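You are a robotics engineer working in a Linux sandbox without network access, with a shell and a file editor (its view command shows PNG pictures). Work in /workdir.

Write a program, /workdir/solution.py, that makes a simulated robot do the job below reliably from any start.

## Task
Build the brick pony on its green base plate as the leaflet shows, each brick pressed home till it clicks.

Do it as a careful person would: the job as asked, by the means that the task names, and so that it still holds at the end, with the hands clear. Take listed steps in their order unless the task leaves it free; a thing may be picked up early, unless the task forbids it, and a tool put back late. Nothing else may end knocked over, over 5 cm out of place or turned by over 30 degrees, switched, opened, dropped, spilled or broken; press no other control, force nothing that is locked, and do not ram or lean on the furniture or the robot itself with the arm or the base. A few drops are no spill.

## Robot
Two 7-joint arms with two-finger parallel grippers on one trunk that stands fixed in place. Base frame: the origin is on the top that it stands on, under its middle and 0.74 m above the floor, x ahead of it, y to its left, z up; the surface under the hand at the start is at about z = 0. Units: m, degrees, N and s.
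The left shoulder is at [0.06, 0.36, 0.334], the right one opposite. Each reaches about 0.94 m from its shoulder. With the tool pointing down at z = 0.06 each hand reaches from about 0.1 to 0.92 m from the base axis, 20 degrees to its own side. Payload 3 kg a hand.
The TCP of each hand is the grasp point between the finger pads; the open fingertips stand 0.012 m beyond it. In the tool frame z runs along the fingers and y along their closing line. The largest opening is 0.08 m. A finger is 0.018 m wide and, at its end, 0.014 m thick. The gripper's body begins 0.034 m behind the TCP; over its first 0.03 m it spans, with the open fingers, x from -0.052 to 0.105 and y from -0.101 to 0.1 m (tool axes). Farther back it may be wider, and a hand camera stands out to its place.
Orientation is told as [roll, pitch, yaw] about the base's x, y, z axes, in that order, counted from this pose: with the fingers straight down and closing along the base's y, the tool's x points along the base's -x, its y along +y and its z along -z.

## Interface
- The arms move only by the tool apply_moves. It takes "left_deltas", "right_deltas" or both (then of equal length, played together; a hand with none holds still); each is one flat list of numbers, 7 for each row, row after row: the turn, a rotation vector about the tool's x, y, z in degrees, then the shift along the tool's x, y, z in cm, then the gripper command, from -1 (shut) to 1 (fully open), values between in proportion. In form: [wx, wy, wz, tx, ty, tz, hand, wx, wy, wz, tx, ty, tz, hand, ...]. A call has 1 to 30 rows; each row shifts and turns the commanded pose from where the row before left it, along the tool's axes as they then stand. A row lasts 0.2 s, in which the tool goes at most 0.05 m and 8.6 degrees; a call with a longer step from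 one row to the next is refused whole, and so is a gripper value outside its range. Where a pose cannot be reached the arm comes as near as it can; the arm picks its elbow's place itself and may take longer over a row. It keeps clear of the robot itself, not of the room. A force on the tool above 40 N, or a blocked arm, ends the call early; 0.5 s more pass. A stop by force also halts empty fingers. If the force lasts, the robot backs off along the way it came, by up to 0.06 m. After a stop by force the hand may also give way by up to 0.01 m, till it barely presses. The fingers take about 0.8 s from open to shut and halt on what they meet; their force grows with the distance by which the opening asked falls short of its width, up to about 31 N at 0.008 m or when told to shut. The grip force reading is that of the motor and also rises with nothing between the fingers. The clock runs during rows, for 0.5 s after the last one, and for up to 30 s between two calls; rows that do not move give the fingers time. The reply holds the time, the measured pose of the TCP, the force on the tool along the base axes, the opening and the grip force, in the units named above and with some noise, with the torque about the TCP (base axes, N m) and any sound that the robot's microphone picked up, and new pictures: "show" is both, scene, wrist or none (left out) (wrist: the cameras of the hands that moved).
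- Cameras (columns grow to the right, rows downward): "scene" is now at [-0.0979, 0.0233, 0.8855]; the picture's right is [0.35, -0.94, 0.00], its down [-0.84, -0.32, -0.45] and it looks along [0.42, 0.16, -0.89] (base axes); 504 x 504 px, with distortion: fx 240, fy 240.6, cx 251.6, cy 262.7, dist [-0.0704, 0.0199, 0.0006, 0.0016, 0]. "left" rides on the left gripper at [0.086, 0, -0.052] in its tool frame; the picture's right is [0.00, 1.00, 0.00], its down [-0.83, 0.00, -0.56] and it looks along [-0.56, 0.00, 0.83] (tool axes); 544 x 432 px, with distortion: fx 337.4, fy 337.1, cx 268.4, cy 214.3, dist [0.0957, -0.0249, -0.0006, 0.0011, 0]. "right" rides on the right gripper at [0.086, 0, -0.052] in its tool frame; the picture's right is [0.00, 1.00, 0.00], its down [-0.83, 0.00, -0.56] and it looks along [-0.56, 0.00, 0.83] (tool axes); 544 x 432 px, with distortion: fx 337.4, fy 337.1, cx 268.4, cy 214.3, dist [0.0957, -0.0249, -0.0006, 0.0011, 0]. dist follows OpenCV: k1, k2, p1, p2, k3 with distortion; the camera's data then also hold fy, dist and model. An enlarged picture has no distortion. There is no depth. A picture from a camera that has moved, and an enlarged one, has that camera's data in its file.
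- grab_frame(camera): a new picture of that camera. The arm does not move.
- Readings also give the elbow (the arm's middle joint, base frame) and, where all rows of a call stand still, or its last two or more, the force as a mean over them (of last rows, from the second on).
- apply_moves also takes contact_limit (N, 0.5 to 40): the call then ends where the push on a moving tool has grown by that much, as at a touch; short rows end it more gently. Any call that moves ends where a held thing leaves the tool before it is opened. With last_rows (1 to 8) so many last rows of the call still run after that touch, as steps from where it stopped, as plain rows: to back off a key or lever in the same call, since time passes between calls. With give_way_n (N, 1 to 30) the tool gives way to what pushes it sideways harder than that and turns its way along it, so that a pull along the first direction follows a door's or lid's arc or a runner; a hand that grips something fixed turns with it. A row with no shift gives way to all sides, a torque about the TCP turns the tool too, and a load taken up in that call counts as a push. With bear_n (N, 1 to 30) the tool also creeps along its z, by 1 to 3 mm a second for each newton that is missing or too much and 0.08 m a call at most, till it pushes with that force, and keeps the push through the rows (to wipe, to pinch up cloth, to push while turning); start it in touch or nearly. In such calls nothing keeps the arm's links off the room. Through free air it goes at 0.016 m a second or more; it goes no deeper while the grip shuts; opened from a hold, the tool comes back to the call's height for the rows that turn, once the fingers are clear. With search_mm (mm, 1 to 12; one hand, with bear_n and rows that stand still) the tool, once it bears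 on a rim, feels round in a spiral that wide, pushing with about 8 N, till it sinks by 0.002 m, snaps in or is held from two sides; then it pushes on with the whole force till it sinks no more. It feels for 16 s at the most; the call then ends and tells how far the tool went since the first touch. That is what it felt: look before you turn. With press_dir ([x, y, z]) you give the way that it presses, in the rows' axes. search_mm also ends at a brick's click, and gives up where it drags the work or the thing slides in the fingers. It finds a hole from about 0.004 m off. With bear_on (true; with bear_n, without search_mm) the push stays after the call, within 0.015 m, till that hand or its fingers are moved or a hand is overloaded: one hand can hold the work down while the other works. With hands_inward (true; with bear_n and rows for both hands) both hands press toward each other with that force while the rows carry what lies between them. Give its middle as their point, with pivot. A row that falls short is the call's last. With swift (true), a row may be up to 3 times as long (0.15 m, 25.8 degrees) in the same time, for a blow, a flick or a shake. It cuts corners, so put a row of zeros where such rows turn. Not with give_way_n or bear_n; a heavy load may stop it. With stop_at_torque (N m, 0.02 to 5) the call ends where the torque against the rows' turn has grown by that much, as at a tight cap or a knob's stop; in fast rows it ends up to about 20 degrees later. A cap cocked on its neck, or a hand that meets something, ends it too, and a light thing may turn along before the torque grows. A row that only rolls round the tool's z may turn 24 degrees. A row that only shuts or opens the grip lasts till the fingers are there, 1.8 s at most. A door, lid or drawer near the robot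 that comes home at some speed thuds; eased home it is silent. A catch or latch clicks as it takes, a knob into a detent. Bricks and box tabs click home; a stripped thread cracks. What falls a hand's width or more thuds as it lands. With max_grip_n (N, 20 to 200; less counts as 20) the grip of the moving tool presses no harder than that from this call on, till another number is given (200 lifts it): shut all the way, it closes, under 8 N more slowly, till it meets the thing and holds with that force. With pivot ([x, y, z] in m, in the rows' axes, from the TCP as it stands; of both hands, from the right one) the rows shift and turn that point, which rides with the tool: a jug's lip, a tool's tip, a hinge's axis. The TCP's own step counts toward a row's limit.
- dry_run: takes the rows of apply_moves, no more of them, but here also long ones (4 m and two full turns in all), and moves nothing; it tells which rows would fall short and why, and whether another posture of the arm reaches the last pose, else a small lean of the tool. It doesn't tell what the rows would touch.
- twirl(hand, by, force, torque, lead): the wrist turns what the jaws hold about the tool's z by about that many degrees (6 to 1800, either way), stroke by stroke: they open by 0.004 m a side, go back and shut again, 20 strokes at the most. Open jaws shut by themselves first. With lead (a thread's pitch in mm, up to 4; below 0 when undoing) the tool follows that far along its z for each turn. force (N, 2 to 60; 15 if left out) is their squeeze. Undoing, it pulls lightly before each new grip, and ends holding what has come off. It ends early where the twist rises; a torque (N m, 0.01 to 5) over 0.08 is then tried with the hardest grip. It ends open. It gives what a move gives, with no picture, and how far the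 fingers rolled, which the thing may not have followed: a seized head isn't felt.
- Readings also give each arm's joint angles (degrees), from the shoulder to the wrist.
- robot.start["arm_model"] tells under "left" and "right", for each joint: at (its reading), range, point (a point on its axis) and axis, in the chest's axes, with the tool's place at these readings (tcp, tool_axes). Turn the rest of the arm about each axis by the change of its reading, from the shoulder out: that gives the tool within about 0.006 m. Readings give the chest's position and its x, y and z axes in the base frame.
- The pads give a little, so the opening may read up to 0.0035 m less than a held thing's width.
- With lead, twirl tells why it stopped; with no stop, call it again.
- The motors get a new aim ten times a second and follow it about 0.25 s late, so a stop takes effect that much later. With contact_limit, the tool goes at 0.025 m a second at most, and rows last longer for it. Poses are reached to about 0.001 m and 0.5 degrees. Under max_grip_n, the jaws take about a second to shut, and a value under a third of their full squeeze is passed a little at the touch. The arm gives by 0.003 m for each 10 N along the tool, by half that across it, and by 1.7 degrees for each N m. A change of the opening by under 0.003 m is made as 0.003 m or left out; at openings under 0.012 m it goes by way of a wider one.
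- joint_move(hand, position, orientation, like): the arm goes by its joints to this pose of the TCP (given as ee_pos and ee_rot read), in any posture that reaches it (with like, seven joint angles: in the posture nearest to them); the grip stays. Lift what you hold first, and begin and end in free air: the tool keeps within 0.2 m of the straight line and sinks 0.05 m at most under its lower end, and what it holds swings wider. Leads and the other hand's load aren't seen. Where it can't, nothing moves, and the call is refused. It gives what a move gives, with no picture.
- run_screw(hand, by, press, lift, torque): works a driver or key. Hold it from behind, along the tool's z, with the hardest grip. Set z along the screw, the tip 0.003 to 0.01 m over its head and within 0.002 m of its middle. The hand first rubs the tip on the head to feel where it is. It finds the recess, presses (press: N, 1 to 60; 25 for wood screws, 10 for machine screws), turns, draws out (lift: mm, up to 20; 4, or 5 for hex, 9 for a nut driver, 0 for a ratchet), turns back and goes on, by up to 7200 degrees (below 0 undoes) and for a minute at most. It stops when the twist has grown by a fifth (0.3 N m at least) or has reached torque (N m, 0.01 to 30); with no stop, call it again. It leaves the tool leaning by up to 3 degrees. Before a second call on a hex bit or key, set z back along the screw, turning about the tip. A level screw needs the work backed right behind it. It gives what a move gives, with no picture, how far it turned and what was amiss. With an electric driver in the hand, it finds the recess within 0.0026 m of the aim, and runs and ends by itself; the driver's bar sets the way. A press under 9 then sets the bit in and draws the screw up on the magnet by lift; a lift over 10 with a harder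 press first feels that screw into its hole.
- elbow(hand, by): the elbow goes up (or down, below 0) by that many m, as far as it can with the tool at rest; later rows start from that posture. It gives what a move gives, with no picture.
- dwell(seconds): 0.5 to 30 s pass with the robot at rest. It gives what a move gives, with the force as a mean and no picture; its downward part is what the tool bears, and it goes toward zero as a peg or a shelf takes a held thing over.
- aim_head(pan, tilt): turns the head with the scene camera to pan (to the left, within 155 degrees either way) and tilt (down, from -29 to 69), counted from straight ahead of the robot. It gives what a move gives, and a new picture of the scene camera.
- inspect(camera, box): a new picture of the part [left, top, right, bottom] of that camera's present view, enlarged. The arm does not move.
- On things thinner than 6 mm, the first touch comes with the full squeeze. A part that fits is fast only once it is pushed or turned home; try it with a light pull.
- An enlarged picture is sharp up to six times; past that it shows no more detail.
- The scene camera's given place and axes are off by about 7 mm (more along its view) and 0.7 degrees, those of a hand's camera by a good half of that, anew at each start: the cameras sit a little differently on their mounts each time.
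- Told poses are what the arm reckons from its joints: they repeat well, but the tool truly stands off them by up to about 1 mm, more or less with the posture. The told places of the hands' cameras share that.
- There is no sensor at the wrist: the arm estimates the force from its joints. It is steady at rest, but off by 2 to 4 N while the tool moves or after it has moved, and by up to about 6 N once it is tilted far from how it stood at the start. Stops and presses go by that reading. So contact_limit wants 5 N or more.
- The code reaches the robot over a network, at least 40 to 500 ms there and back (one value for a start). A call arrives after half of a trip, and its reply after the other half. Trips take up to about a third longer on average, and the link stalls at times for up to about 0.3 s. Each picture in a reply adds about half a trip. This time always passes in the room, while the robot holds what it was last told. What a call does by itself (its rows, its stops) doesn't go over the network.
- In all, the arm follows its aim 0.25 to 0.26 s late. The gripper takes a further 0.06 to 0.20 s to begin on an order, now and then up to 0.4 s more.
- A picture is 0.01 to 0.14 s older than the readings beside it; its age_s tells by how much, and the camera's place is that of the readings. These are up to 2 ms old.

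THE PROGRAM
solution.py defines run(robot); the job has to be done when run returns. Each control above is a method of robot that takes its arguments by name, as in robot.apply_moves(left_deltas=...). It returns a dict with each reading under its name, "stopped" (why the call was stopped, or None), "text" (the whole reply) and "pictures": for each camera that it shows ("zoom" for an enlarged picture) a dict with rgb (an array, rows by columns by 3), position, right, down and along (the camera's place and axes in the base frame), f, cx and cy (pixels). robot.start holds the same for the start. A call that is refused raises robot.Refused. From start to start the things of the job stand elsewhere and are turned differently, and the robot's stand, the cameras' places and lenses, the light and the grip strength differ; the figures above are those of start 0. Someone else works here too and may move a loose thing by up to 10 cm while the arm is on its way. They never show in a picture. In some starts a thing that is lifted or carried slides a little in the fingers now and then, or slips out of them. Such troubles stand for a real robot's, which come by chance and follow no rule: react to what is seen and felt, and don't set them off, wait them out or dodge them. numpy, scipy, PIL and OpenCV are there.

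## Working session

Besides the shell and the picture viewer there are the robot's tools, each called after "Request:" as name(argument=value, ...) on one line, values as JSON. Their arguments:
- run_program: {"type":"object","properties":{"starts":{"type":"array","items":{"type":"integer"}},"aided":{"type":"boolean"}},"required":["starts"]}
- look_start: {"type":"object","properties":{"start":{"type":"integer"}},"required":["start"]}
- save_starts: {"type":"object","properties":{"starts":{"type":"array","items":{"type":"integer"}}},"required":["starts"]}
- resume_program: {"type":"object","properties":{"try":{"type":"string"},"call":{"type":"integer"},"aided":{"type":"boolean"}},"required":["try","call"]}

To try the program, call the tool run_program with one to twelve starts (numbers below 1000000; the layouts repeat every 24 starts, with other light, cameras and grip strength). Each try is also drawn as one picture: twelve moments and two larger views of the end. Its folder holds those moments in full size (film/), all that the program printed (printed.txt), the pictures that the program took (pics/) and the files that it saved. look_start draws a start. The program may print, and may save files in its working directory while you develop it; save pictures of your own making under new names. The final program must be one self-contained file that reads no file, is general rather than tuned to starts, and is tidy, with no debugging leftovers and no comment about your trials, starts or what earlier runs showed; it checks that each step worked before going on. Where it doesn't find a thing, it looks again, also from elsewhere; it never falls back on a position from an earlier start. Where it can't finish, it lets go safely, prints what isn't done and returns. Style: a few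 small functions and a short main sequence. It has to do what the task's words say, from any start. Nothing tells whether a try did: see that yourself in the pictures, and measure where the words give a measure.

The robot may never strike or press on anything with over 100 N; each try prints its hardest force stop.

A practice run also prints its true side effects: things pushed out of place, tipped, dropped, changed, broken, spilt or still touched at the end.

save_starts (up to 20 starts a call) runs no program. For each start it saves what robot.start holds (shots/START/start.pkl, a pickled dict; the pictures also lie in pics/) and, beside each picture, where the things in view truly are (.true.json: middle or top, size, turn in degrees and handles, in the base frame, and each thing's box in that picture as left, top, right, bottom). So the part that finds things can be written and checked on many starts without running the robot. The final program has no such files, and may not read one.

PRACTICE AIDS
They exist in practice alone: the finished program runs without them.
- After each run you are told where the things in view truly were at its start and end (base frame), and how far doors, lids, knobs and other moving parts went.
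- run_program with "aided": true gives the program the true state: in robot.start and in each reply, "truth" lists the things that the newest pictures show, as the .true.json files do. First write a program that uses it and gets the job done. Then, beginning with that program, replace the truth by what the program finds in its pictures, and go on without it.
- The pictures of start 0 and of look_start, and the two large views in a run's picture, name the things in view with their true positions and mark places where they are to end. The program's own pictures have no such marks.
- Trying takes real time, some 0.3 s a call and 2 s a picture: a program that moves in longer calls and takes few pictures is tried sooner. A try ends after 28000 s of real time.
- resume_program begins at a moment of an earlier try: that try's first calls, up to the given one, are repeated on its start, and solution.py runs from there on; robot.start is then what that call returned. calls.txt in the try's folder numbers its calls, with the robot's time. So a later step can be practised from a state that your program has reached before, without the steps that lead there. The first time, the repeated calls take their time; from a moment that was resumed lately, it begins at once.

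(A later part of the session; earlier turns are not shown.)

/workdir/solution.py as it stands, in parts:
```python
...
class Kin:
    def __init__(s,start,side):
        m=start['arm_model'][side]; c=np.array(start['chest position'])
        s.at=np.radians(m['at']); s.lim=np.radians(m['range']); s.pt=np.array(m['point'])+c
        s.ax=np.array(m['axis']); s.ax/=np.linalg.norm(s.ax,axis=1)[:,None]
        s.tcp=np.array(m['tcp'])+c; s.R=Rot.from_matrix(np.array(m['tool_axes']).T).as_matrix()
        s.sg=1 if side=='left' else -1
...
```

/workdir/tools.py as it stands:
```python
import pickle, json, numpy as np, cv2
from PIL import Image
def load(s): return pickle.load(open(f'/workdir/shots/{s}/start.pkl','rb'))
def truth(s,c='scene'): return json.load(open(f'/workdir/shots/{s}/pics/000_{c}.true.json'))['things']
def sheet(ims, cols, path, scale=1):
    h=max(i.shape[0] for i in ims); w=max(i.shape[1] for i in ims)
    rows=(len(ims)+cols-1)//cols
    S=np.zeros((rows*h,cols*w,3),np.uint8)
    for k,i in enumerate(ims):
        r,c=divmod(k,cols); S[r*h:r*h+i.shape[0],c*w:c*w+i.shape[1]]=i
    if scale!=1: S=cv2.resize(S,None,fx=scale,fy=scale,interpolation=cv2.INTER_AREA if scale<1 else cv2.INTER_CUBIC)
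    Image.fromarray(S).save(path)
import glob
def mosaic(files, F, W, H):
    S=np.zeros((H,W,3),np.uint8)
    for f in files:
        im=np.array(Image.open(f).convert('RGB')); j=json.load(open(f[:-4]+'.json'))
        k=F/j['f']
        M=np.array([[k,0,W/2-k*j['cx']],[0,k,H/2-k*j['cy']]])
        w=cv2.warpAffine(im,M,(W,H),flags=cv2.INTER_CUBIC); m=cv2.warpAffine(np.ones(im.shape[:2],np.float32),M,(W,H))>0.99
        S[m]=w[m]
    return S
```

Request:
run_program(starts=[12,13,14,15,16,17,18,19,20,21,22,23])

```text
start 12: the program ran to its end; ended at 43 s after 26 calls; force stops 0; side effects: none; picture: runs/010_start12/film.png
truly, at the start (base frame, m): green base plate middle [0.214, 0.325, 0.005], turned -100.0 degrees; orange round brick middle [0.168, 0.11, 0.012], turned -65.0 degrees; red round brick middle [0.366, 0.166, 0.012], turned -22.0 degrees; brown two-by-two brick middle [0.312, 0.346, 0.012], turned 21.0 degrees; brown two-by-two brick middle [0.329, 0.405, 0.012], turned 95.0 degrees; white two-by-two brick middle [0.332, -0.17, 0.012], turned 56.0 degrees; white two-by-two brick middle [0.171, -0.018, 0.012], turned 10.0 degrees; white two-by-six brick middle [0.095, -0.184, 0.012], turned 84.0 degrees; white two-by-three brick middle [0.43, 0.338, 0.012], turned -62.0 degrees; blue two-by-two brick middle [0.276, 0.202, 0.012], turned -72.0 degrees; pink two-by-two sloped brick middle [0.479, 0.44, 0.012], turned 122.0 degrees; yellow two-by-two building tile middle [0.112, -0.06, 0.003], turned -40.0 degrees; white two-by-two brick middle [0.349, 0.483, 0.012], turned -45.0 degrees; white two-by-three brick middle [0.356, 0.583, 0.012], turned -142.0 degrees; pink two-by-two sloped brick middle [0.286, 0.566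, 0.012], turned 166.0 degrees; white one-by-two brick middle [0.269, 0.615, 0.012], turned -177.0 degrees
truly, at the end (base frame, m): green base plate middle [0.214, 0.325, 0.005], turned -100.0 degrees; orange round brick middle [0.168, 0.11, 0.012], turned -65.0 degrees; red round brick middle [0.366, 0.166, 0.012], turned -22.0 degrees; brown two-by-two brick middle [0.312, 0.346, 0.012], turned 21.0 degrees; brown two-by-two brick middle [0.329, 0.405, 0.012], turned 95.0 degrees; white two-by-two brick middle [0.332, -0.17, 0.012], turned 56.0 degrees; white two-by-two brick middle [0.171, -0.018, 0.012], turned 10.0 degrees; white two-by-six brick middle [0.095, -0.184, 0.012], turned 84.0 degrees; white two-by-three brick middle [0.43, 0.338, 0.012], turned -62.0 degrees; blue two-by-two brick middle [0.276, 0.202, 0.012], turned -72.0 degrees; pink two-by-two sloped brick middle [0.479, 0.44, 0.012], turned 122.0 degrees; yellow two-by-two building tile middle [0.112, -0.06, 0.003], turned -40.0 degrees; white two-by-two brick middle [0.349, 0.483, 0.012], turned -45.0 degrees; white two-by-two sloped brick middle [0.277, 0.007, 0.012], turned -54.0 degrees; pink two-by-two building plate middle [0.467, 0.258, 0.005], turned 7.0 degrees; white round brick middle [0.182, 0.185, 0.012], turned 109.0 degrees

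start 13: the program ran to its end; ended at 41 s after 26 calls; force stops 0; side effects: none; picture: runs/010_start13/film.png
truly, at the start (base frame, m): green base plate middle [0.411, -0.062, 0.005], turned -46.0 degrees; orange round brick middle [0.362, 0.267, 0.012], turned -21.0 degrees; red round brick middle [0.148, 0.176, 0.012], turned 162.0 degrees; brown two-by-two brick middle [0.509, 0.331, 0.012], turned 163.0 degrees; brown two-by-two brick middle [0.283, 0.379, 0.012], turned 120.0 degrees; white two-by-two brick middle [0.243, 0.04, 0.012], turned -158.0 degrees; white two-by-two brick middle [0.45, -0.32, 0.012], turned 33.0 degrees; white two-by-six brick middle [0.118, -0.187, 0.012], turned -42.0 degrees; white two-by-three brick middle [0.263, 0.475, 0.012], turned -133.0 degrees; blue two-by-two brick middle [0.259, -0.394, 0.012], turned -39.0 degrees; white two-by-two brick middle [0.373, 0.094, 0.012], turned 8.0 degrees; pink two-by-two sloped brick middle [0.34, 0.191, 0.012], turned 143.0 degrees; yellow two-by-two building tile middle [0.275, -0.044, 0.003], turned -107.0 degrees; white two-by-two brick middle [0.209, 0.114, 0.012], turned 164.0 degrees; white two-by-three brick middle [0.147, 0.066, 0.012], turned -180.0 degrees; pink two-by-two sloped brick middle [0.189, 0.285, 0.012], turned 165.0 degrees
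truly, at the end (base frame, m): green base plate middle [0.411, -0.062, 0.005], turned -46.0 degrees; orange round brick middle [0.362, 0.267, 0.012], turned -21.0 degrees; red round brick middle [0.148, 0.176, 0.012], turned 162.0 degrees; brown two-by-two brick middle [0.509, 0.331, 0.012], turned 163.0 degrees; brown two-by-two brick middle [0.283, 0.379, 0.012], turned 120.0 degrees; white two-by-two brick middle [0.243, 0.04, 0.012], turned -158.0 degrees; white two-by-two brick middle [0.45, -0.32, 0.012], turned 33.0 degrees; white two-by-six brick middle [0.118, -0.187, 0.012], turned -42.0 degrees; blue two-by-two brick middle [0.259, -0.394, 0.012], turned -39.0 degrees; white two-by-two brick middle [0.373, 0.094, 0.012], turned 8.0 degrees; pink two-by-two sloped brick middle [0.34, 0.191, 0.012], turned 143.0 degrees; yellow two-by-two building tile middle [0.275, -0.044, 0.003], turned -107.0 degrees; white two-by-two brick middle [0.209, 0.114, 0.012], turned 164.0 degrees; white two-by-three brick middle [0.147, 0.066, 0.012], turned -180.0 degrees; pink two-by-two sloped brick middle [0.189, 0.285, 0.012], turned 165.0 degrees; white one-by-two brick middle [0.3, 0.13, 0.012], turned -101.0 degrees

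start 14: the program ran to its end; ended at 46 s after 26 calls; force stops 0; side effects: none; picture: runs/010_start14/film.png
truly, at the start (base frame, m): green base plate middle [0.411, -0.223, 0.005], turned -84.0 degrees; orange round brick middle [0.466, 0.057, 0.012], turned 126.0 degrees; red round brick middle [0.447, 0.241, 0.012], turned 18.0 degrees; brown two-by-two brick middle [0.291, 0.18, 0.012], turned -125.0 degrees; brown two-by-two brick middle [0.319, 0.296, 0.012], turned -156.0 degrees; white two-by-two brick middle [0.307, -0.305, 0.012], turned -105.0 degrees; white two-by-two brick middle [0.264, -0.129, 0.012], turned -155.0 degrees; white two-by-six brick middle [0.303, 0.017, 0.012], turned 36.0 degrees; white two-by-three brick middle [0.481, 0.144, 0.012], turned -74.0 degrees; blue two-by-two brick middle [0.301, -0.436, 0.012], turned -50.0 degrees; white two-by-two brick middle [0.184, 0.155, 0.012], turned 1.0 degrees; pink two-by-two sloped brick middle [0.361, 0.158, 0.012], turned 37.0 degrees; yellow two-by-two building tile middle [0.444, -0.07, 0.003], turned -104.0 degrees; white two-by-two brick middle [0.375, 0.4, 0.012], turned -75.0 degrees; white two-by-three brick middle [0.208, 0.086, 0.012], turned 131.0 degrees; pink two-by-two sloped brick middle [0.215, 0.35, 0.012], turned -107.0 degrees
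truly, at the end (base frame, m): green base plate middle [0.411, -0.223, 0.005], turned -84.0 degrees; orange round brick middle [0.466, 0.057, 0.012], turned 126.0 degrees; red round brick middle [0.447, 0.241, 0.012], turned 18.0 degrees; brown two-by-two brick middle [0.291, 0.18, 0.012], turned -125.0 degrees; brown two-by-two brick middle [0.319, 0.296, 0.012], turned -156.0 degrees; white two-by-two brick middle [0.307, -0.305, 0.012], turned -105.0 degrees; white two-by-two brick middle [0.264, -0.129, 0.012], turned -155.0 degrees; white two-by-six brick middle [0.303, 0.017, 0.012], turned 36.0 degrees; white two-by-three brick middle [0.481, 0.144, 0.012], turned -74.0 degrees; blue two-by-two brick middle [0.301, -0.436, 0.012], turned -50.0 degrees; white two-by-two brick middle [0.184, 0.155, 0.012], turned 1.0 degrees; pink two-by-two sloped brick middle [0.361, 0.158, 0.012], turned 37.0 degrees; yellow two-by-two building tile middle [0.444, -0.07, 0.003], turned -104.0 degrees; white two-by-two brick middle [0.375, 0.4, 0.012], turned -75.0 degrees; white two-by-three brick middle [0.208, 0.086, 0.012], turned 131.0 degrees; pink two-by-two sloped brick middle [0.215, 0.35, 0.012], turned -107.0 degrees

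start 15: the program ran to its end; ended at 49 s after 26 calls; force stops 0; side effects: none; picture: runs/010_start15/film.png
truly, at the start (base frame, m): green base plate middle [0.185, -0.197, 0.005], turned 22.0 degrees; orange round brick middle [0.435, -0.141, 0.012], turned -66.0 degrees; red round brick middle [0.324, 0.261, 0.012], turned 104.0 degrees; brown two-by-two brick middle [0.519, 0.119, 0.012], turned -9.0 degrees; brown two-by-two brick middle [0.208, 0.194, 0.012], turned -115.0 degrees; white two-by-two brick middle [0.404, -0.368, 0.012], turned -22.0 degrees; white two-by-two brick middle [0.344, -0.197, 0.012], turned -8.0 degrees; white two-by-six brick middle [0.35, -0.348, 0.012], turned 92.0 degrees; white two-by-three brick middle [0.268, 0.123, 0.012], turned 131.0 degrees; blue two-by-two brick middle [0.403, -0.256, 0.012], turned -22.0 degrees; white two-by-two brick middle [0.261, 0.006, 0.012], turned -123.0 degrees; pink two-by-two sloped brick middle [0.311, 0.192, 0.012], turned -87.0 degrees; yellow two-by-two building tile middle [0.276, -0.343, 0.003], turned 175.0 degrees; white two-by-two brick middle [0.143, 0.209, 0.012], turned -104.0 degrees; white two-by-three brick middle [0.329, -0.122, 0.012], turned 35.0 degrees; pink two-by-two sloped brick middle [0.41, -0.048, 0.012], turned -118.0 degrees
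truly, at the end (base frame, m): green base plate middle [0.185, -0.197, 0.005], turned 22.0 degrees; orange round brick middle [0.435, -0.141, 0.012], turned -66.0 degrees; red round brick middle [0.324, 0.261, 0.012], turned 104.0 degrees; brown two-by-two brick middle [0.519, 0.119, 0.012], turned -9.0 degrees; brown two-by-two brick middle [0.208, 0.194, 0.012], turned -115.0 degrees; white two-by-two brick middle [0.404, -0.368, 0.012], turned -22.0 degrees; white two-by-two brick middle [0.344, -0.197, 0.012], turned -8.0 degrees; white two-by-six brick middle [0.35, -0.348, 0.012], turned 92.0 degrees; white two-by-three brick middle [0.268, 0.123, 0.012], turned 131.0 degrees; blue two-by-two brick middle [0.403, -0.256, 0.012], turned -22.0 degrees; white two-by-two brick middle [0.261, 0.006, 0.012], turned -123.0 degrees; pink two-by-two sloped brick middle [0.311, 0.192, 0.012], turned -87.0 degrees; yellow two-by-two building tile middle [0.276, -0.343, 0.003], turned 175.0 degrees; white two-by-two brick middle [0.143, 0.209, 0.012], turned -104.0 degrees; white two-by-three brick middle [0.329, -0.122, 0.012], turned 35.0 degrees; pink two-by-two sloped brick middle [0.41, -0.048, 0.012], turned -118.0 degrees

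start 16: the program ran to its end; ended at 46 s after 26 calls; force stops 0; side effects: none; picture: runs/010_start16/film.png
truly, at the start (base frame, m): green base plate middle [0.314, -0.114, 0.005], turned -82.0 degrees; orange round brick middle [0.47, -0.204, 0.012], turned 34.0 degrees; red round brick middle [0.26, 0.098, 0.012], turned -68.0 degrees; brown two-by-two brick middle [0.214, 0.226, 0.012], turned -159.0 degrees; brown two-by-two brick middle [0.191, 0.149, 0.012], turned -52.0 degrees; white two-by-two brick middle [0.327, -0.471, 0.012], turned -123.0 degrees; white two-by-two brick middle [0.312, -0.302, 0.012], turned 111.0 degrees; white two-by-six brick middle [0.158, -0.149, 0.012], turned -30.0 degrees; white two-by-three brick middle [0.422, -0.082, 0.012], turned 31.0 degrees; blue two-by-two brick middle [0.381, -0.281, 0.012], turned -48.0 degrees; white two-by-two brick middle [0.396, 0.228, 0.012], turned 64.0 degrees; pink two-by-two sloped brick middle [0.442, 0.051, 0.012], turned -116.0 degrees; yellow two-by-two building tile middle [0.491, -0.548, 0.003], turned -159.0 degrees; white two-by-two brick middle [0.274, 0.288, 0.012], turned 135.0 degrees; white two-by-three brick middle [0.281, 0.016, 0.012], turned 112.0 degrees; pink two-by-two sloped brick middle [0.402, 0.115, 0.012], turned -5.0 degrees
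truly, at the end (base frame, m): green base plate middle [0.314, -0.114, 0.005], turned -82.0 degrees; orange round brick middle [0.47, -0.204, 0.012], turned 34.0 degrees; red round brick middle [0.26, 0.098, 0.012], turned -68.0 degrees; brown two-by-two brick middle [0.214, 0.226, 0.012], turned -159.0 degrees; brown two-by-two brick middle [0.191, 0.149, 0.012], turned -52.0 degrees; white two-by-two brick middle [0.327, -0.471, 0.012], turned -123.0 degrees; white two-by-two brick middle [0.312, -0.302, 0.012], turned 111.0 degrees; white two-by-six brick middle [0.158, -0.149, 0.012], turned -30.0 degrees; white two-by-three brick middle [0.422, -0.082, 0.012], turned 31.0 degrees; blue two-by-two brick middle [0.381, -0.281, 0.012], turned -48.0 degrees; white two-by-two brick middle [0.396, 0.228, 0.012], turned 64.0 degrees; pink two-by-two sloped brick middle [0.442, 0.051, 0.012], turned -116.0 degrees; yellow two-by-two building tile middle [0.491, -0.548, 0.003], turned -159.0 degrees; white two-by-two brick middle [0.274, 0.288, 0.012], turned 135.0 degrees; white two-by-three brick middle [0.281, 0.016, 0.012], turned 112.0 degrees; pink two-by-two sloped brick middle [0.402, 0.115, 0.012], turned -5.0 degrees

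start 17: the program ran to its end; ended at 36 s after 26 calls; force stops 0; side effects: none; picture: runs/010_start17/film.png
truly, at the start (base frame, m): green base plate middle [0.285, -0.188, 0.005], turned 83.0 degrees; orange round brick middle [0.29, 0.198, 0.012], turned 151.0 degrees; red round brick middle [0.33, 0.004, 0.012], turned -155.0 degrees; brown two-by-two brick middle [0.223, 0.07, 0.012], turned 36.0 degrees; brown two-by-two brick middle [0.367, 0.17, 0.012], turned -104.0 degrees; white two-by-two brick middle [0.364, -0.416, 0.012], turned 4.0 degrees; white two-by-two brick middle [0.168, -0.297, 0.012], turned -15.0 degrees; white two-by-three brick middle [0.303, 0.066, 0.012], turned -99.0 degrees; white two-by-two brick middle [0.161, -0.066, 0.012], turned -103.0 degrees; pink two-by-two sloped brick middle [0.436, 0.298, 0.012], turned 32.0 degrees; yellow two-by-two building tile middle [0.465, -0.112, 0.003], turned 129.0 degrees; white two-by-two brick middle [0.318, 0.387, 0.012], turned 164.0 degrees; white two-by-three brick middle [0.419, -0.031, 0.012], turned -96.0 degrees; pink two-by-two sloped brick middle [0.153, 0.118, 0.012], turned -163.0 degrees; white one-by-two brick middle [0.14, -0.195, 0.012], turned 119.0 degrees; white two-by-two sloped brick middle [0.334, -0.355, 0.012], turned 158.0 degrees
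truly, at the end (base frame, m): green base plate middle [0.285, -0.188, 0.005], turned 83.0 degrees; orange round brick middle [0.29, 0.198, 0.012], turned 151.0 degrees; red round brick middle [0.33, 0.004, 0.012], turned -155.0 degrees; brown two-by-two brick middle [0.223, 0.07, 0.012], turned 36.0 degrees; brown two-by-two brick middle [0.367, 0.17, 0.012], turned -104.0 degrees; white two-by-two brick middle [0.364, -0.416, 0.012], turned 4.0 degrees; white two-by-two brick middle [0.168, -0.297, 0.012], turned -15.0 degrees; white two-by-six brick middle [0.162, -0.598, 0.012], turned 66.0 degrees; white two-by-three brick middle [0.303, 0.066, 0.012], turned -99.0 degrees; blue two-by-two brick middle [0.161, -0.42, 0.012], turned -37.0 degrees; white two-by-two brick middle [0.161, -0.066, 0.012], turned -103.0 degrees; pink two-by-two sloped brick middle [0.436, 0.298, 0.012], turned 32.0 degrees; yellow two-by-two building tile middle [0.465, -0.112, 0.003], turned 129.0 degrees; white two-by-two brick middle [0.318, 0.387, 0.012], turned 164.0 degrees; white two-by-three brick middle [0.419, -0.031, 0.012], turned -96.0 degrees; pink two-by-two sloped brick middle [0.153, 0.118, 0.012], turned -163.0 degrees

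start 18: the program ran to its end; ended at 39 s after 26 calls; force stops 0; side effects: none; picture: runs/010_start18/film.png
truly, at the start (base frame, m): green base plate middle [0.411, -0.345, 0.005], turned -95.0 degrees; orange round brick middle [0.324, 0.004, 0.012], turned 69.0 degrees; red round brick middle [0.157, -0.093, 0.012], turned -45.0 degrees; brown two-by-two brick middle [0.457, 0.142, 0.012], turned 37.0 degrees; brown two-by-two brick middle [0.27, 0.185, 0.012], turned -154.0 degrees; white two-by-two brick middle [0.211, -0.18, 0.012], turned 46.0 degrees; white two-by-two brick middle [0.09, -0.183, 0.012], turned 120.0 degrees; white two-by-six brick middle [0.275, -0.384, 0.012], turned -28.0 degrees; white two-by-three brick middle [0.113, 0.119, 0.012], turned -140.0 degrees; blue two-by-two brick middle [0.245, -0.248, 0.012], turned -40.0 degrees; white two-by-two brick middle [0.351, 0.144, 0.012], turned 103.0 degrees; pink two-by-two sloped brick middle [0.306, -0.082, 0.012], turned -132.0 degrees; white two-by-two brick middle [0.416, 0.074, 0.012], turned -131.0 degrees; white two-by-three brick middle [0.395, -0.156, 0.012], turned -171.0 degrees; pink two-by-two sloped brick middle [0.211, 0.336, 0.012], turned 98.0 degrees; white one-by-two brick middle [0.183, 0.055, 0.012], turned -57.0 degrees
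truly, at the end (base frame, m): green base plate middle [0.411, -0.345, 0.005], turned -95.0 degrees; orange round brick middle [0.324, 0.004, 0.012], turned 69.0 degrees; red round brick middle [0.157, -0.093, 0.012], turned -45.0 degrees; brown two-by-two brick middle [0.457, 0.142, 0.012], turned 37.0 degrees; brown two-by-two brick middle [0.27, 0.185, 0.012], turned -154.0 degrees; white two-by-two brick middle [0.211, -0.18, 0.012], turned 46.0 degrees; white two-by-two brick middle [0.09, -0.183, 0.012], turned 120.0 degrees; white two-by-six brick middle [0.275, -0.384, 0.012], turned -28.0 degrees; white two-by-three brick middle [0.113, 0.119, 0.012], turned -140.0 degrees; blue two-by-two brick middle [0.245, -0.248, 0.012], turned -40.0 degrees; white two-by-two brick middle [0.351, 0.144, 0.012], turned 103.0 degrees; pink two-by-two sloped brick middle [0.306, -0.082, 0.012], turned -132.0 degrees; white two-by-two brick middle [0.416, 0.074, 0.012], turned -131.0 degrees; white two-by-three brick middle [0.395, -0.156, 0.012], turned -171.0 degrees; pink two-by-two sloped brick middle [0.211, 0.336, 0.012], turned 98.0 degrees; white one-by-two brick middle [0.183, 0.055, 0.012], turned -57.0 degrees

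start 19: the program ran to its end; ended at 43 s after 26 calls; force stops 0; side effects: none; picture: runs/010_start19/film.png
truly, at the start (base frame, m): green base plate middle [0.299, -0.103, 0.005], turned -90.0 degrees; orange round brick middle [0.457, 0.101, 0.012], turned 178.0 degrees; red round brick middle [0.459, -0.121, 0.012], turned -166.0 degrees; brown two-by-two brick middle [0.471, 0.259, 0.012], turned -98.0 degrees; brown two-by-two brick middle [0.353, 0.146, 0.012], turned -10.0 degrees; white two-by-two brick middle [0.265, -0.503, 0.012], turned -139.0 degrees; white two-by-two brick middle [0.444, -0.264, 0.012], turned -159.0 degrees; white two-by-six brick middle [0.265, -0.241, 0.012], turned -140.0 degrees; white two-by-three brick middle [0.279, 0.25, 0.012], turned 142.0 degrees; blue two-by-two brick middle [0.213, -0.109, 0.012], turned 141.0 degrees; white two-by-two brick middle [0.391, -0.182, 0.012], turned -143.0 degrees; pink two-by-two sloped brick middle [0.08, 0.099, 0.012], turned 170.0 degrees; yellow two-by-two building tile middle [0.121, -0.071, 0.003], turned -163.0 degrees; white two-by-two brick middle [0.176, 0.156, 0.012], turned -49.0 degrees; white two-by-three brick middle [0.408, 0.016, 0.012], turned 179.0 degrees; pink two-by-two sloped brick middle [0.309, 0.052, 0.012], turned 13.0 degrees
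truly, at the end (base frame, m): green base plate middle [0.299, -0.103, 0.005], turned -90.0 degrees; orange round brick middle [0.457, 0.101, 0.012], turned 178.0 degrees; red round brick middle [0.459, -0.121, 0.012], turned -166.0 degrees; brown two-by-two brick middle [0.471, 0.259, 0.012], turned -98.0 degrees; brown two-by-two brick middle [0.353, 0.146, 0.012], turned -10.0 degrees; white two-by-two brick middle [0.444, -0.264, 0.012], turned -159.0 degrees; white two-by-six brick middle [0.265, -0.241, 0.012], turned -140.0 degrees; white two-by-three brick middle [0.279, 0.25, 0.012], turned 142.0 degrees; blue two-by-two brick middle [0.213, -0.109, 0.012], turned 141.0 degrees; white two-by-two brick middle [0.391, -0.182, 0.012], turned -143.0 degrees; pink two-by-two sloped brick middle [0.08, 0.099, 0.012], turned 170.0 degrees; yellow two-by-two building tile middle [0.121, -0.071, 0.003], turned -163.0 degrees; white two-by-two brick middle [0.176, 0.156, 0.012], turned -49.0 degrees; white two-by-three brick middle [0.408, 0.016, 0.012], turned 179.0 degrees; pink two-by-two sloped brick middle [0.309, 0.052, 0.012], turned 13.0 degrees; white one-by-two brick middle [0.114, 0.022, 0.012], turned -133.0 degrees

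start 20: the program ran to its end; ended at 37 s after 26 calls; force stops 0; side effects: none; picture: runs/010_start20/film.png
truly, at the start (base frame, m): green base plate middle [0.296, -0.01, 0.005], turned 114.0 degrees; orange round brick middle [0.41, -0.141, 0.012], turned -18.0 degrees; red round brick middle [0.585, 0.221, 0.012], turned 155.0 degrees; brown two-by-two brick middle [0.314, 0.28, 0.012], turned 45.0 degrees; brown two-by-two brick middle [0.294, 0.386, 0.012], turned 7.0 degrees; white two-by-two brick middle [0.216, -0.185, 0.012], turned -61.0 degrees; white two-by-two brick middle [0.218, -0.476, 0.012], turned 57.0 degrees; white two-by-six brick middle [0.383, -0.428, 0.012], turned -51.0 degrees; white two-by-three brick middle [0.147, 0.057, 0.012], turned -145.0 degrees; blue two-by-two brick middle [0.295, -0.357, 0.012], turned 62.0 degrees; white two-by-two brick middle [0.394, 0.184, 0.012], turned 47.0 degrees; yellow two-by-two building tile middle [0.225, -0.295, 0.003], turned 83.0 degrees; white two-by-two brick middle [0.174, 0.251, 0.012], turned 120.0 degrees; white two-by-three brick middle [0.542, 0.169, 0.012], turned -1.0 degrees; pink two-by-two sloped brick middle [0.164, 0.127, 0.012], turned -66.0 degrees; white one-by-two brick middle [0.266, 0.209, 0.012], turned 12.0 degrees
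truly, at the end (base frame, m): green base plate middle [0.296, -0.01, 0.005], turned 114.0 degrees; orange round brick middle [0.41, -0.141, 0.012], turned -18.0 degrees; red round brick middle [0.585, 0.221, 0.012], turned 155.0 degrees; brown two-by-two brick middle [0.314, 0.28, 0.012], turned 45.0 degrees; brown two-by-two brick middle [0.294, 0.386, 0.012], turned 7.0 degrees; white two-by-two brick middle [0.216, -0.185, 0.012], turned -61.0 degrees; white two-by-six brick middle [0.383, -0.428, 0.012], turned -51.0 degrees; white two-by-three brick middle [0.147, 0.057, 0.012], turned -145.0 degrees; blue two-by-two brick middle [0.295, -0.357, 0.012], turned 62.0 degrees; white two-by-two brick middle [0.394, 0.184, 0.012], turned 47.0 degrees; pink two-by-two sloped brick middle [0.185, 0.42, 0.012], turned 79.0 degrees; yellow two-by-two building tile middle [0.225, -0.295, 0.003], turned 83.0 degrees; white two-by-two brick middle [0.174, 0.251, 0.012], turned 120.0 degrees; white two-by-three brick middle [0.542, 0.169, 0.012], turned -1.0 degrees; pink two-by-two sloped brick middle [0.164, 0.127, 0.012], turned -66.0 degrees; white one-by-two brick middle [0.266, 0.209, 0.012], turned 12.0 degrees

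start 21: the program ran to its end; ended at 46 s after 26 calls; force stops 0; side effects: none; picture: runs/010_start21/film.png
truly, at the start (base frame, m): green base plate middle [0.179, -0.039, 0.005], turned 9.0 degrees; orange round brick middle [0.415, 0.33, 0.012], turned -74.0 degrees; red round brick middle [0.444, -0.03, 0.012], turned -128.0 degrees; brown two-by-two brick middle [0.307, 0.476, 0.012], turned -138.0 degrees; brown two-by-two brick middle [0.473, 0.415, 0.012], turned 105.0 degrees; white two-by-two brick middle [0.338, -0.17, 0.012], turned -171.0 degrees; white two-by-two brick middle [0.247, -0.295, 0.012], turned -60.0 degrees; white two-by-six brick middle [0.136, 0.131, 0.012], turned -162.0 degrees; white two-by-three brick middle [0.182, 0.227, 0.012], turned -174.0 degrees; blue two-by-two brick middle [0.162, -0.282, 0.012], turned -75.0 degrees; white two-by-two brick middle [0.496, 0.304, 0.012], turned -71.0 degrees; pink two-by-two sloped brick middle [0.219, 0.062, 0.012], turned 90.0 degrees; yellow two-by-two building tile middle [0.299, -0.235, 0.003], turned 111.0 degrees; white two-by-three brick middle [0.239, 0.307, 0.012], turned 8.0 degrees; pink two-by-two sloped brick middle [0.203, 0.365, 0.012], turned -2.0 degrees; white one-by-two brick middle [0.415, 0.059, 0.012], turned 48.0 degrees
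truly, at the end (base frame, m): green base plate middle [0.179, -0.039, 0.005], turned 9.0 degrees; orange round brick middle [0.415, 0.33, 0.012], turned -74.0 degrees; red round brick middle [0.444, -0.03, 0.012], turned -128.0 degrees; brown two-by-two brick middle [0.473, 0.415, 0.012], turned 105.0 degrees; white two-by-two brick middle [0.338, -0.17, 0.012], turned -171.0 degrees; white two-by-two brick middle [0.247, -0.295, 0.012], turned -60.0 degrees; white two-by-six brick middle [0.136, 0.131, 0.012], turned -162.0 degrees; white two-by-three brick middle [0.182, 0.227, 0.012], turned -174.0 degrees; blue two-by-two brick middle [0.162, -0.282, 0.012], turned -75.0 degrees; white two-by-two brick middle [0.496, 0.304, 0.012], turned -71.0 degrees; pink two-by-two sloped brick middle [0.219, 0.062, 0.012], turned 90.0 degrees; yellow two-by-two building tile middle [0.299, -0.235, 0.003], turned 111.0 degrees; white two-by-three brick middle [0.239, 0.307, 0.012], turned 8.0 degrees; pink two-by-two sloped brick middle [0.203, 0.365, 0.012], turned -2.0 degrees; white one-by-two brick middle [0.415, 0.059, 0.012], turned 48.0 degrees; white two-by-two sloped brick middle [0.447, -0.177, 0.012], turned -52.0 degrees

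start 22: the program ran to its end; ended at 38 s after 26 calls; force stops 0; side effects: none; picture: runs/010_start22/film.png
truly, at the start (base frame, m): green base plate middle [0.403, 0.004, 0.005], turned 43.0 degrees; orange round brick middle [0.198, -0.002, 0.012], turned 92.0 degrees; red round brick middle [0.574, 0.247, 0.012], turned -17.0 degrees; brown two-by-two brick middle [0.405, 0.472, 0.012], turned -92.0 degrees; brown two-by-two brick middle [0.526, 0.387, 0.012], turned -57.0 degrees; white two-by-two brick middle [0.405, -0.207, 0.012], turned -97.0 degrees; white two-by-two brick middle [0.448, -0.125, 0.012], turned 41.0 degrees; white two-by-six brick middle [0.265, -0.036, 0.012], turned 71.0 degrees; white two-by-three brick middle [0.461, 0.159, 0.012], turned -92.0 degrees; blue two-by-two brick middle [0.281, -0.213, 0.012], turned 66.0 degrees; white two-by-two brick middle [0.324, 0.165, 0.012], turned -140.0 degrees; pink two-by-two sloped brick middle [0.167, -0.077, 0.012], turned -95.0 degrees; yellow two-by-two building tile middle [0.211, 0.171, 0.003], turned -93.0 degrees; white two-by-two brick middle [0.197, 0.354, 0.012], turned 154.0 degrees; white two-by-three brick middle [0.474, 0.253, 0.012], turned -54.0 degrees; pink two-by-two sloped brick middle [0.134, 0.174, 0.012], turned -70.0 degrees
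truly, at the end (base frame, m): green base plate middle [0.403, 0.004, 0.005], turned 43.0 degrees; orange round brick middle [0.198, -0.002, 0.012], turned 92.0 degrees; red round brick middle [0.574, 0.247, 0.012], turned -17.0 degrees; brown two-by-two brick middle [0.405, 0.472, 0.012], turned -92.0 degrees; brown two-by-two brick middle [0.526, 0.387, 0.012], turned -57.0 degrees; white two-by-two brick middle [0.405, -0.207, 0.012], turned -97.0 degrees; white two-by-two brick middle [0.448, -0.125, 0.012], turned 41.0 degrees; white two-by-six brick middle [0.265, -0.036, 0.012], turned 71.0 degrees; white two-by-three brick middle [0.461, 0.159, 0.012], turned -92.0 degrees; blue two-by-two brick middle [0.281, -0.213, 0.012], turned 66.0 degrees; white two-by-two brick middle [0.324, 0.165, 0.012], turned -140.0 degrees; pink two-by-two sloped brick middle [0.167, -0.077, 0.012], turned -95.0 degrees; yellow two-by-two building tile middle [0.211, 0.171, 0.003], turned -93.0 degrees; white two-by-two brick middle [0.197, 0.354, 0.012], turned 154.0 degrees; white two-by-three brick middle [0.474, 0.253, 0.012], turned -54.0 degrees; pink two-by-two sloped brick middle [0.134, 0.174, 0.012], turned -70.0 degrees

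start 23: the program ran to its end; ended at 40 s after 26 calls; force stops 0; side effects: none; picture: runs/010_start23/film.png
truly, at the start (base frame, m): green base plate middle [0.35, -0.075, 0.005], turned -108.0 degrees; orange round brick middle [0.075, 0.185, 0.012], turned 117.0 degrees; brown two-by-two brick middle [0.422, 0.207, 0.012], turned -39.0 degrees; brown two-by-two brick middle [0.298, 0.358, 0.012], turned 109.0 degrees; white two-by-two brick middle [0.1, -0.113, 0.012], turned -147.0 degrees; white two-by-two brick middle [0.369, -0.358, 0.012], turned -139.0 degrees; white two-by-six brick middle [0.478, -0.26, 0.012], turned -176.0 degrees; white two-by-three brick middle [0.276, 0.234, 0.012], turned -58.0 degrees; blue two-by-two brick middle [0.365, -0.283, 0.012], turned -179.0 degrees; white two-by-two brick middle [0.102, 0.009, 0.012], turned 3.0 degrees; pink two-by-two sloped brick middle [0.478, 0.025, 0.012], turned 66.0 degrees; yellow two-by-two building tile middle [0.231, -0.235, 0.003], turned 160.0 degrees; white two-by-two brick middle [0.371, 0.143, 0.012], turned -56.0 degrees; white two-by-three brick middle [0.296, 0.07, 0.012], turned -122.0 degrees; pink two-by-two sloped brick middle [0.452, 0.377, 0.012], turned -152.0 degrees; white one-by-two brick middle [0.223, 0.16, 0.012], turned -47.0 degrees
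truly, at the end (base frame, m): green base plate middle [0.35, -0.075, 0.005], turned -108.0 degrees; orange round brick middle [0.075, 0.185, 0.012], turned 117.0 degrees; brown two-by-two brick middle [0.422, 0.207, 0.012], turned -39.0 degrees; brown two-by-two brick middle [0.298, 0.358, 0.012], turned 109.0 degrees; white two-by-two brick middle [0.1, -0.113, 0.012], turned -147.0 degrees; white two-by-two brick middle [0.369, -0.358, 0.012], turned -139.0 degrees; white two-by-six brick middle [0.478, -0.26, 0.012], turned -176.0 degrees; white two-by-three brick middle [0.276, 0.234, 0.012], turned -58.0 degrees; blue two-by-two brick middle [0.365, -0.283, 0.012], turned -179.0 degrees; white two-by-two brick middle [0.102, 0.009, 0.012], turned 3.0 degrees; pink two-by-two sloped brick middle [0.478, 0.025, 0.012], turned 66.0 degrees; yellow two-by-two building tile middle [0.231, -0.235, 0.003], turned 160.0 degrees; white two-by-two brick middle [0.371, 0.143, 0.012], turned -56.0 degrees; white two-by-three brick middle [0.296, 0.07, 0.012], turned -122.0 degrees; pink two-by-two sloped brick middle [0.452, 0.377, 0.012], turned -152.0 degrees; white one-by-two brick middle [0.223, 0.16, 0.012], turned -47.0 degrees
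```

```bash
cd /workdir
cat > p_vision.py <<'EOF'
import itertools
from collections import namedtuple

import cv2
import numpy as np
from scipy.optimize import least_squares
from scipy.spatial.transform import Rotation

PITCH, BRICK, FLAT = 0.016, 0.0192, 0.0064
STUD_H, STUD_R, HOLE_R, PLAY, LIP = 0.0042, 0.0047, 0.003, 0.0001, 0.0034

Shape = namedtuple("Shape", "form nx ny height")
Model = namedtuple("Model", "points tangents solids")


def pose(position=(0, 0, 0), yaw=0.0, pitch=0.0, roll=0.0):
    T = np.eye(4)
    T[:3, :3] = Rotation.from_euler("xyz", [roll, pitch, yaw], degrees=True).as_matrix()
    T[:3, 3] = position
    return T


def nudge(step):
    """The pose of a shift (m) and a rotation vector (rad)."""
    T = pose(step[:3])
    T[:3, :3] = Rotation.from_rotvec(step[3:]).as_matrix()
    return T


def twist(T):
    return np.r_[T[:3, 3], Rotation.from_matrix(T[:3, :3]).as_rotvec()]


def apply(T, points):
    return np.asarray(points) @ T[:3, :3].T + T[:3, 3]


def yaw_of(T):
    return np.degrees(np.arctan2(T[1, 0], T[0, 0]))


inv, norm = np.linalg.inv, np.linalg.norm


def circle(centre, radius, count):
    a = (np.arange(count) + 0.5) * 2 * np.pi / count
    out = np.c_[np.cos(a), np.sin(a), 0 * a]
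    return np.asarray(centre) + radius * out, np.cross([0, 0, 1], out)


def segment(a, b, spacing=0.002):
    a, b = np.asarray(a, float), np.asarray(b, float)
    count = max(1, int(norm(b - a) / spacing))
    along = (np.arange(count)[:, None] + 1) / (count + 1)
    return a + along * (b - a), np.tile((b - a) / norm(b - a), (count, 1))


def prism(centre, hx, hy, height, round_=False):
    """An upright convex solid as 18 planes (normal, offset); inside is where all are negative."""
    a = np.arange(16) * np.pi / 8
    normals = np.r_[np.c_[np.cos(a), np.sin(a), 0 * a], [[0, 0, 1], [0, 0, -1]]]
    reach = np.full(16, hx) if round_ else hx * abs(np.cos(a)) + hy * abs(np.sin(a))
    return np.c_[normals, -np.r_[reach, height, 0] - normals @ centre]


def studs(shape):
    columns = {"tile": 0, "slope": 1}.get(shape.form, shape.nx)
    return [np.array([(i - (shape.nx - 1) / 2) * PITCH, (j - (shape.ny - 1) / 2) * PITCH, shape.height])
            for i in range(columns) for j in range(shape.ny)]


def shape_model(shape):
    hx, hy, h = shape.nx * PITCH / 2 - PLAY, shape.ny * PITCH / 2 - PLAY, shape.height
    solids = [prism(np.zeros(3), hx, hy, h, shape.form == "round")]
    if shape.form == "round":
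        edges = [circle((0, 0, z), hx, 24 * shape.nx) for z in (0, h)]
    else:
        side = [(-hx, 0), (hx, 0), (hx, h), (-hx, h)]
        if shape.form == "slope":
            side[2:3] = [(hx, LIP), (0, h)]
            solids[0][2] = np.array([h - LIP, 0, hx, -hx * h]) / np.hypot(h - LIP, hx)
        edges = [segment((x, -hy, z), (x, hy, z)) for x, z in side]
        edges += [segment((a[0], y, a[1]), (b[0], y, b[1]))
                  for a, b in zip(side, side[1:] + side[:1]) for y in (-hy, hy)]
    for foot in studs(shape):
        edges += [circle(foot + [0, 0, STUD_H], radius, 12) for radius in (STUD_R, HOLE_R)]
        solids.append(prism(foot, STUD_R, STUD_R, STUD_H, True))
    return Model(*(np.concatenate(part) for part in zip(*edges)), np.array(solids))


def moved(model, T):
    return Model(apply(T, model.points), model.tangents @ T[:3, :3].T, model.solids @ inv(T))


def joined(models):
    return Model(*(np.concatenate(part) for part in zip(*models)))


def in_sight(points, eye, solids):
    """Which of the points no solid hides from the eye."""
    seen = np.ones(len(points), bool)
    points = np.c_[points, np.ones(len(points))]
    for planes in solids:
        start, end = points @ planes.T + 0.0002, planes @ np.r_[eye, 1] + 0.0002
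        cut = start / (start - end + 1e-12)
        enter, leave = np.where(start > end, cut, 0).max(1), np.where(start < end, cut, 1).min(1)
        seen &= enter >= leave
    return seen


class View:
    """A picture with its camera, and the strength and direction of its edges."""

    def __init__(self, picture, camera=None):
        if camera is None:
            camera = pose(picture["position"])
            camera[:3, :3] = Rotation.from_matrix(np.c_[picture["right"], picture["down"], picture["along"]]).as_matrix()
        self.camera, self.rgb = camera, picture["rgb"]
        self.K = np.array([[picture["f"], 0, picture["cx"]], [0, picture.get("fy", picture["f"]), picture["cy"]], [0, 0, 1]])
        self.dist = np.array(picture.get("dist", np.zeros(5)), float)
        self.log = np.log(cv2.GaussianBlur(self.rgb.astype(np.float32), (0, 0), 0.7) + 12)
        gx, gy = (cv2.Scharr(self.log, cv2.CV_32F, *axis) / 32 for axis in ((1, 0), (0, 1)))
        xx, yy, xy = (gx * gx).sum(2), (gy * gy).sum(2), (gx * gy).sum(2)
        self.grain = 2.5 * np.sqrt(np.percentile(xx + yy, 40))
        self.field = np.dstack([xx - yy, 2 * xy]) / (xx + yy + self.grain ** 2)[..., None]

    def project(self, points):
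        x, y, z = np.moveaxis(apply(inv(self.camera), points), -1, 0)
        x, y = (np.clip(c / np.maximum(z, 1e-3), -1.3, 1.3) for c in (x, y))
        k1, k2, p1, p2, k3 = self.dist
        r = x * x + y * y
        gain = 1 + r * (k1 + r * (k2 + r * k3))
        bent = np.stack([x * gain + 2 * p1 * x * y + p2 * (r + 2 * x * x), y * gain + 2 * p2 * x * y + p1 * (r + 2 * y * y)], -1)
        return bent * np.diag(self.K)[:2] + self.K[:2, 2]

    def back(self, pixels, z):
        """Where the rays through these pixels meet the level z."""
        flat = cv2.undistortPoints(np.array(pixels, float).reshape(-1, 1, 2), self.K, self.dist)[:, 0]
        rays = np.c_[flat, np.ones(len(flat))] @ self.camera[:3, :3].T
        return self.camera[:3, 3] + rays * (z - self.camera[2, 3]) / rays[:, 2:]

    def inside(self, pixels, margin=3):
        return ((pixels > margin) & (pixels < np.array(self.rgb.shape[1::-1]) - 1 - margin)).all(-1)

    def edges(self, model, T):
        """The pixels of a model's edge points and the edges' normals there."""
        at = self.project(apply(T, model.points))
        along = self.project(apply(T, model.points + 1e-4 * model.tangents)) - at
        return at, along[:, ::-1] * [1, -1] / (norm(along, axis=1, keepdims=True) + 1e-12)

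    def evidence(self, at, normals):
        """From -1 to 1: how well the picture shows an edge with that normal at each pixel."""
        nx, ny = normals.T
        return (sample(self.field, at) * np.c_[nx * nx - ny * ny, 2 * nx * ny]).sum(-1)


def sample(image, pixels):
    pixels = np.asarray(pixels, np.float32)
    flat = pixels.reshape(-1, pixels.shape[-2], 2)
    values = cv2.remap(image, flat, None, cv2.INTER_LINEAR, borderMode=cv2.BORDER_REPLICATE)
    return values.reshape(pixels.shape[:-1] + image.shape[2:])


def visible(view, model, T, blockers=()):
    """The part of a model's edges that the view can show. Blockers are solids in the base frame."""
    keep = view.inside(view.project(apply(T, model.points)))
    solids = list(model.solids) + [planes @ T for planes in blockers]
    keep[keep] = in_sight(model.points[keep], apply(inv(T), view.camera[:3, 3]), solids)
    return Model(model.points[keep], model.tangents[keep], model.solids)


def nearest_edges(view, at, normals, reach):
    """The distance to the likeliest edge along each normal, and a weight for it."""
    steps = np.arange(-np.ceil(reach) - 1, np.ceil(reach) + 1.1, 0.5)
    profile = sample(view.log, at[:, None] + steps[:, None] * normals[:, None])
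    slope = norm(profile[:, 2:] - profile[:, :-2], axis=2)
    before, peak, after = slope[:, :-2], slope[:, 1:-1], slope[:, 2:]
    strength = peak / (peak + 2 * view.grain) * (peak >= before) * (peak > after) * (peak > 0.7 * view.grain)
    best = np.arange(len(at)), (strength * np.exp(-(steps[2:-2] / reach) ** 2)).argmax(1)
    vertex = 0.25 * (after - before) / np.maximum(2 * peak - before - after, 1e-9)
    return steps[2:-2][best[1]] + np.clip(vertex[best], -0.5, 0.5), strength[best]


ON_TABLE = np.array([1, 1, 1e-7, 1e-7, 1e-7, 10])


def fit(view, model, T, slack=ON_TABLE, reach=(4, 3, 2, 2, 1.5, 1.5)):
    """Refine the pose T of a model's visible edges. Slack is how far each of its six numbers may be off."""
    change = np.zeros(6)
    for pixels in reach if len(model.points) > 5 else ():
        at, normals = view.edges(model, T @ nudge(change))
        miss, weight = nearest_edges(view, at, normals, pixels)
        J = np.stack([((view.project(apply(T @ nudge(change + 1e-5 * e), model.points)) - at) * normals).sum(1) / 1e-5
                      for e in np.eye(6)], 1)
        step = np.zeros(6)
        for softness in (1, 0.5, 0.35):
            w = weight / (1 + ((miss - J @ step) / (softness * pixels)) ** 2) ** 2
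            step = np.linalg.solve(J.T * w @ J + np.diag(1 / slack ** 2), J.T * w @ miss - change / slack ** 2)
        change += step
    return T @ nudge(change)
EOF
cat > dbg.py <<'EOF'
from tools import *
import cv2, numpy as np
def draw(view, items, scale=2, crop=None):
    im=cv2.resize(view.rgb,None,fx=scale,fy=scale,interpolation=cv2.INTER_CUBIC)
    for it in items:
        at=it[0]; col=it[1] if len(it)>1 else (255,0,0)
        for p in (at+0.5)*scale-0.5:
            if np.abs(p).max()<1e4: cv2.circle(im,(int(p[0]*16),int(p[1]*16)),14,col,-1,cv2.LINE_AA,4)
        if len(it)>2 and len(at): cv2.putText(im,it[2],tuple(int(x) for x in (at.min(0))*scale),0,0.45,(255,255,0),1)
    if crop is not None: im=im[crop[1]*scale:crop[3]*scale,crop[0]*scale:crop[2]*scale]
    return im
def survey(s): return pickle.load(open(f'/workdir/runs/{"009" if s<12 else "010"}_start{s}/out.pkl','rb'))
def pic(r): return list(r['pictures'].values())[0]
EOF
cat > t1.py <<'EOF'
from p_vision import *
from dbg import *
o=pickle.load(open('runs/007_start1/out.pkl','rb'))
plate=shape_model(Shape('box',10,6,FLAT)); b=shape_model(Shape('box',2,2,BRICK))
FREE=np.array([1,1,1,1,1,1.])
def coarse(v,m,T):
    m2=visible(v,m,T); best=[]
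    for dx in np.arange(-8,8.1,1):
        for dy in np.arange(-8,8.1,1):
            T2=pose((dx/1000,dy/1000,0))@T; best.append((v.evidence(*v.edges(m2,T2)).mean(),dx,dy))
    _,dx,dy=max(best); return pose((dx/1000,dy/1000,0))@T
ims=[]
for i in range(8):
    v=View(pic(o[i])); T=coarse(v,plate,pose((.304,.082,0),78))
    m=visible(v,plate,T); T=fit(v,m,T,FREE,(8,6,4,4,3,3,2)); m=visible(v,plate,T); T=fit(v,m,T,FREE)
    at,n=v.edges(m,T); miss,w=nearest_edges(v,at,n,2)
    print(i,np.round(T[:3,3]*1000,2),np.round(Rotation.from_matrix(T[:3,:3]).as_euler('xyz',degrees=True),2),len(at),v.evidence(at,n).mean().round(2),np.median(abs(miss)).round(2),v.grain)
    if i==6: ims.append(draw(v,[(at,)],2))
for i,T0 in ((9,pose((.226,-.065,0),-22)),(13,pose((.226,-.065,0.062),-22))):
    v=View(pic(o[i])); T=coarse(v,b,T0); m=visible(v,b,T); T=fit(v,m,T,FREE,(12,8,8,6,4,4,3,3,2)); m=visible(v,b,T); T=fit(v,m,T,FREE)
    at,n=v.edges(m,T); miss,w=nearest_edges(v,at,n,2)
    print(i,np.round(T[:3,3]*1000,2),np.round(Rotation.from_matrix(T[:3,:3]).as_euler('xyz',degrees=True),2),len(at),v.evidence(at,n).mean().round(2),np.median(abs(miss)).round(2))
    ims.append(draw(v,[(at,)],2,(120,140,420,435)))
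Image.fromarray(np.hstack([ims[0][:590,:600],ims[1],ims[2]])).save('v/a.png')
EOF
python3 t1.py
```

```text
0 [303.51  82.21   2.43] [4.000e-02 1.100e-01 7.821e+01] 1762 0.89 0.36 0.032183785
1 [304.31  82.71   2.68] [1.700e-01 6.000e-02 7.824e+01] 1705 0.87 0.39 0.035705626
2 [303.39  81.74   2.6 ] [ 5.000e-02 -0.000e+00  7.823e+01] 1624 0.86 0.38 0.035020806
3 [304.87  82.17   2.6 ] [ 0.11 -0.08 78.26] 1692 0.89 0.28 0.027429385
4 [304.7   82.5    2.71] [ 1.300e-01 -6.000e-02  7.822e+01] 1668 0.87 0.39 0.036093406
5 [303.81  82.77   2.6 ] [1.60e-01 6.00e-02 7.82e+01] 1700 0.83 0.43 0.035614785
6 [304.12  82.73   2.31] [ 0.18 -0.55 78.44] 773 0.76 0.58 0.05027141
7 [303.76  82.57   2.65] [2.000e-01 5.000e-02 7.818e+01] 1706 0.84 0.4 0.033288714
9 [225.78 -63.75   2.58] [ -0.33  -0.39 -21.86] 124 0.88 0.3
13 [232.43 -65.03  62.34] [  1.36  -1.59 -22.14] 177 0.43 1.05
```

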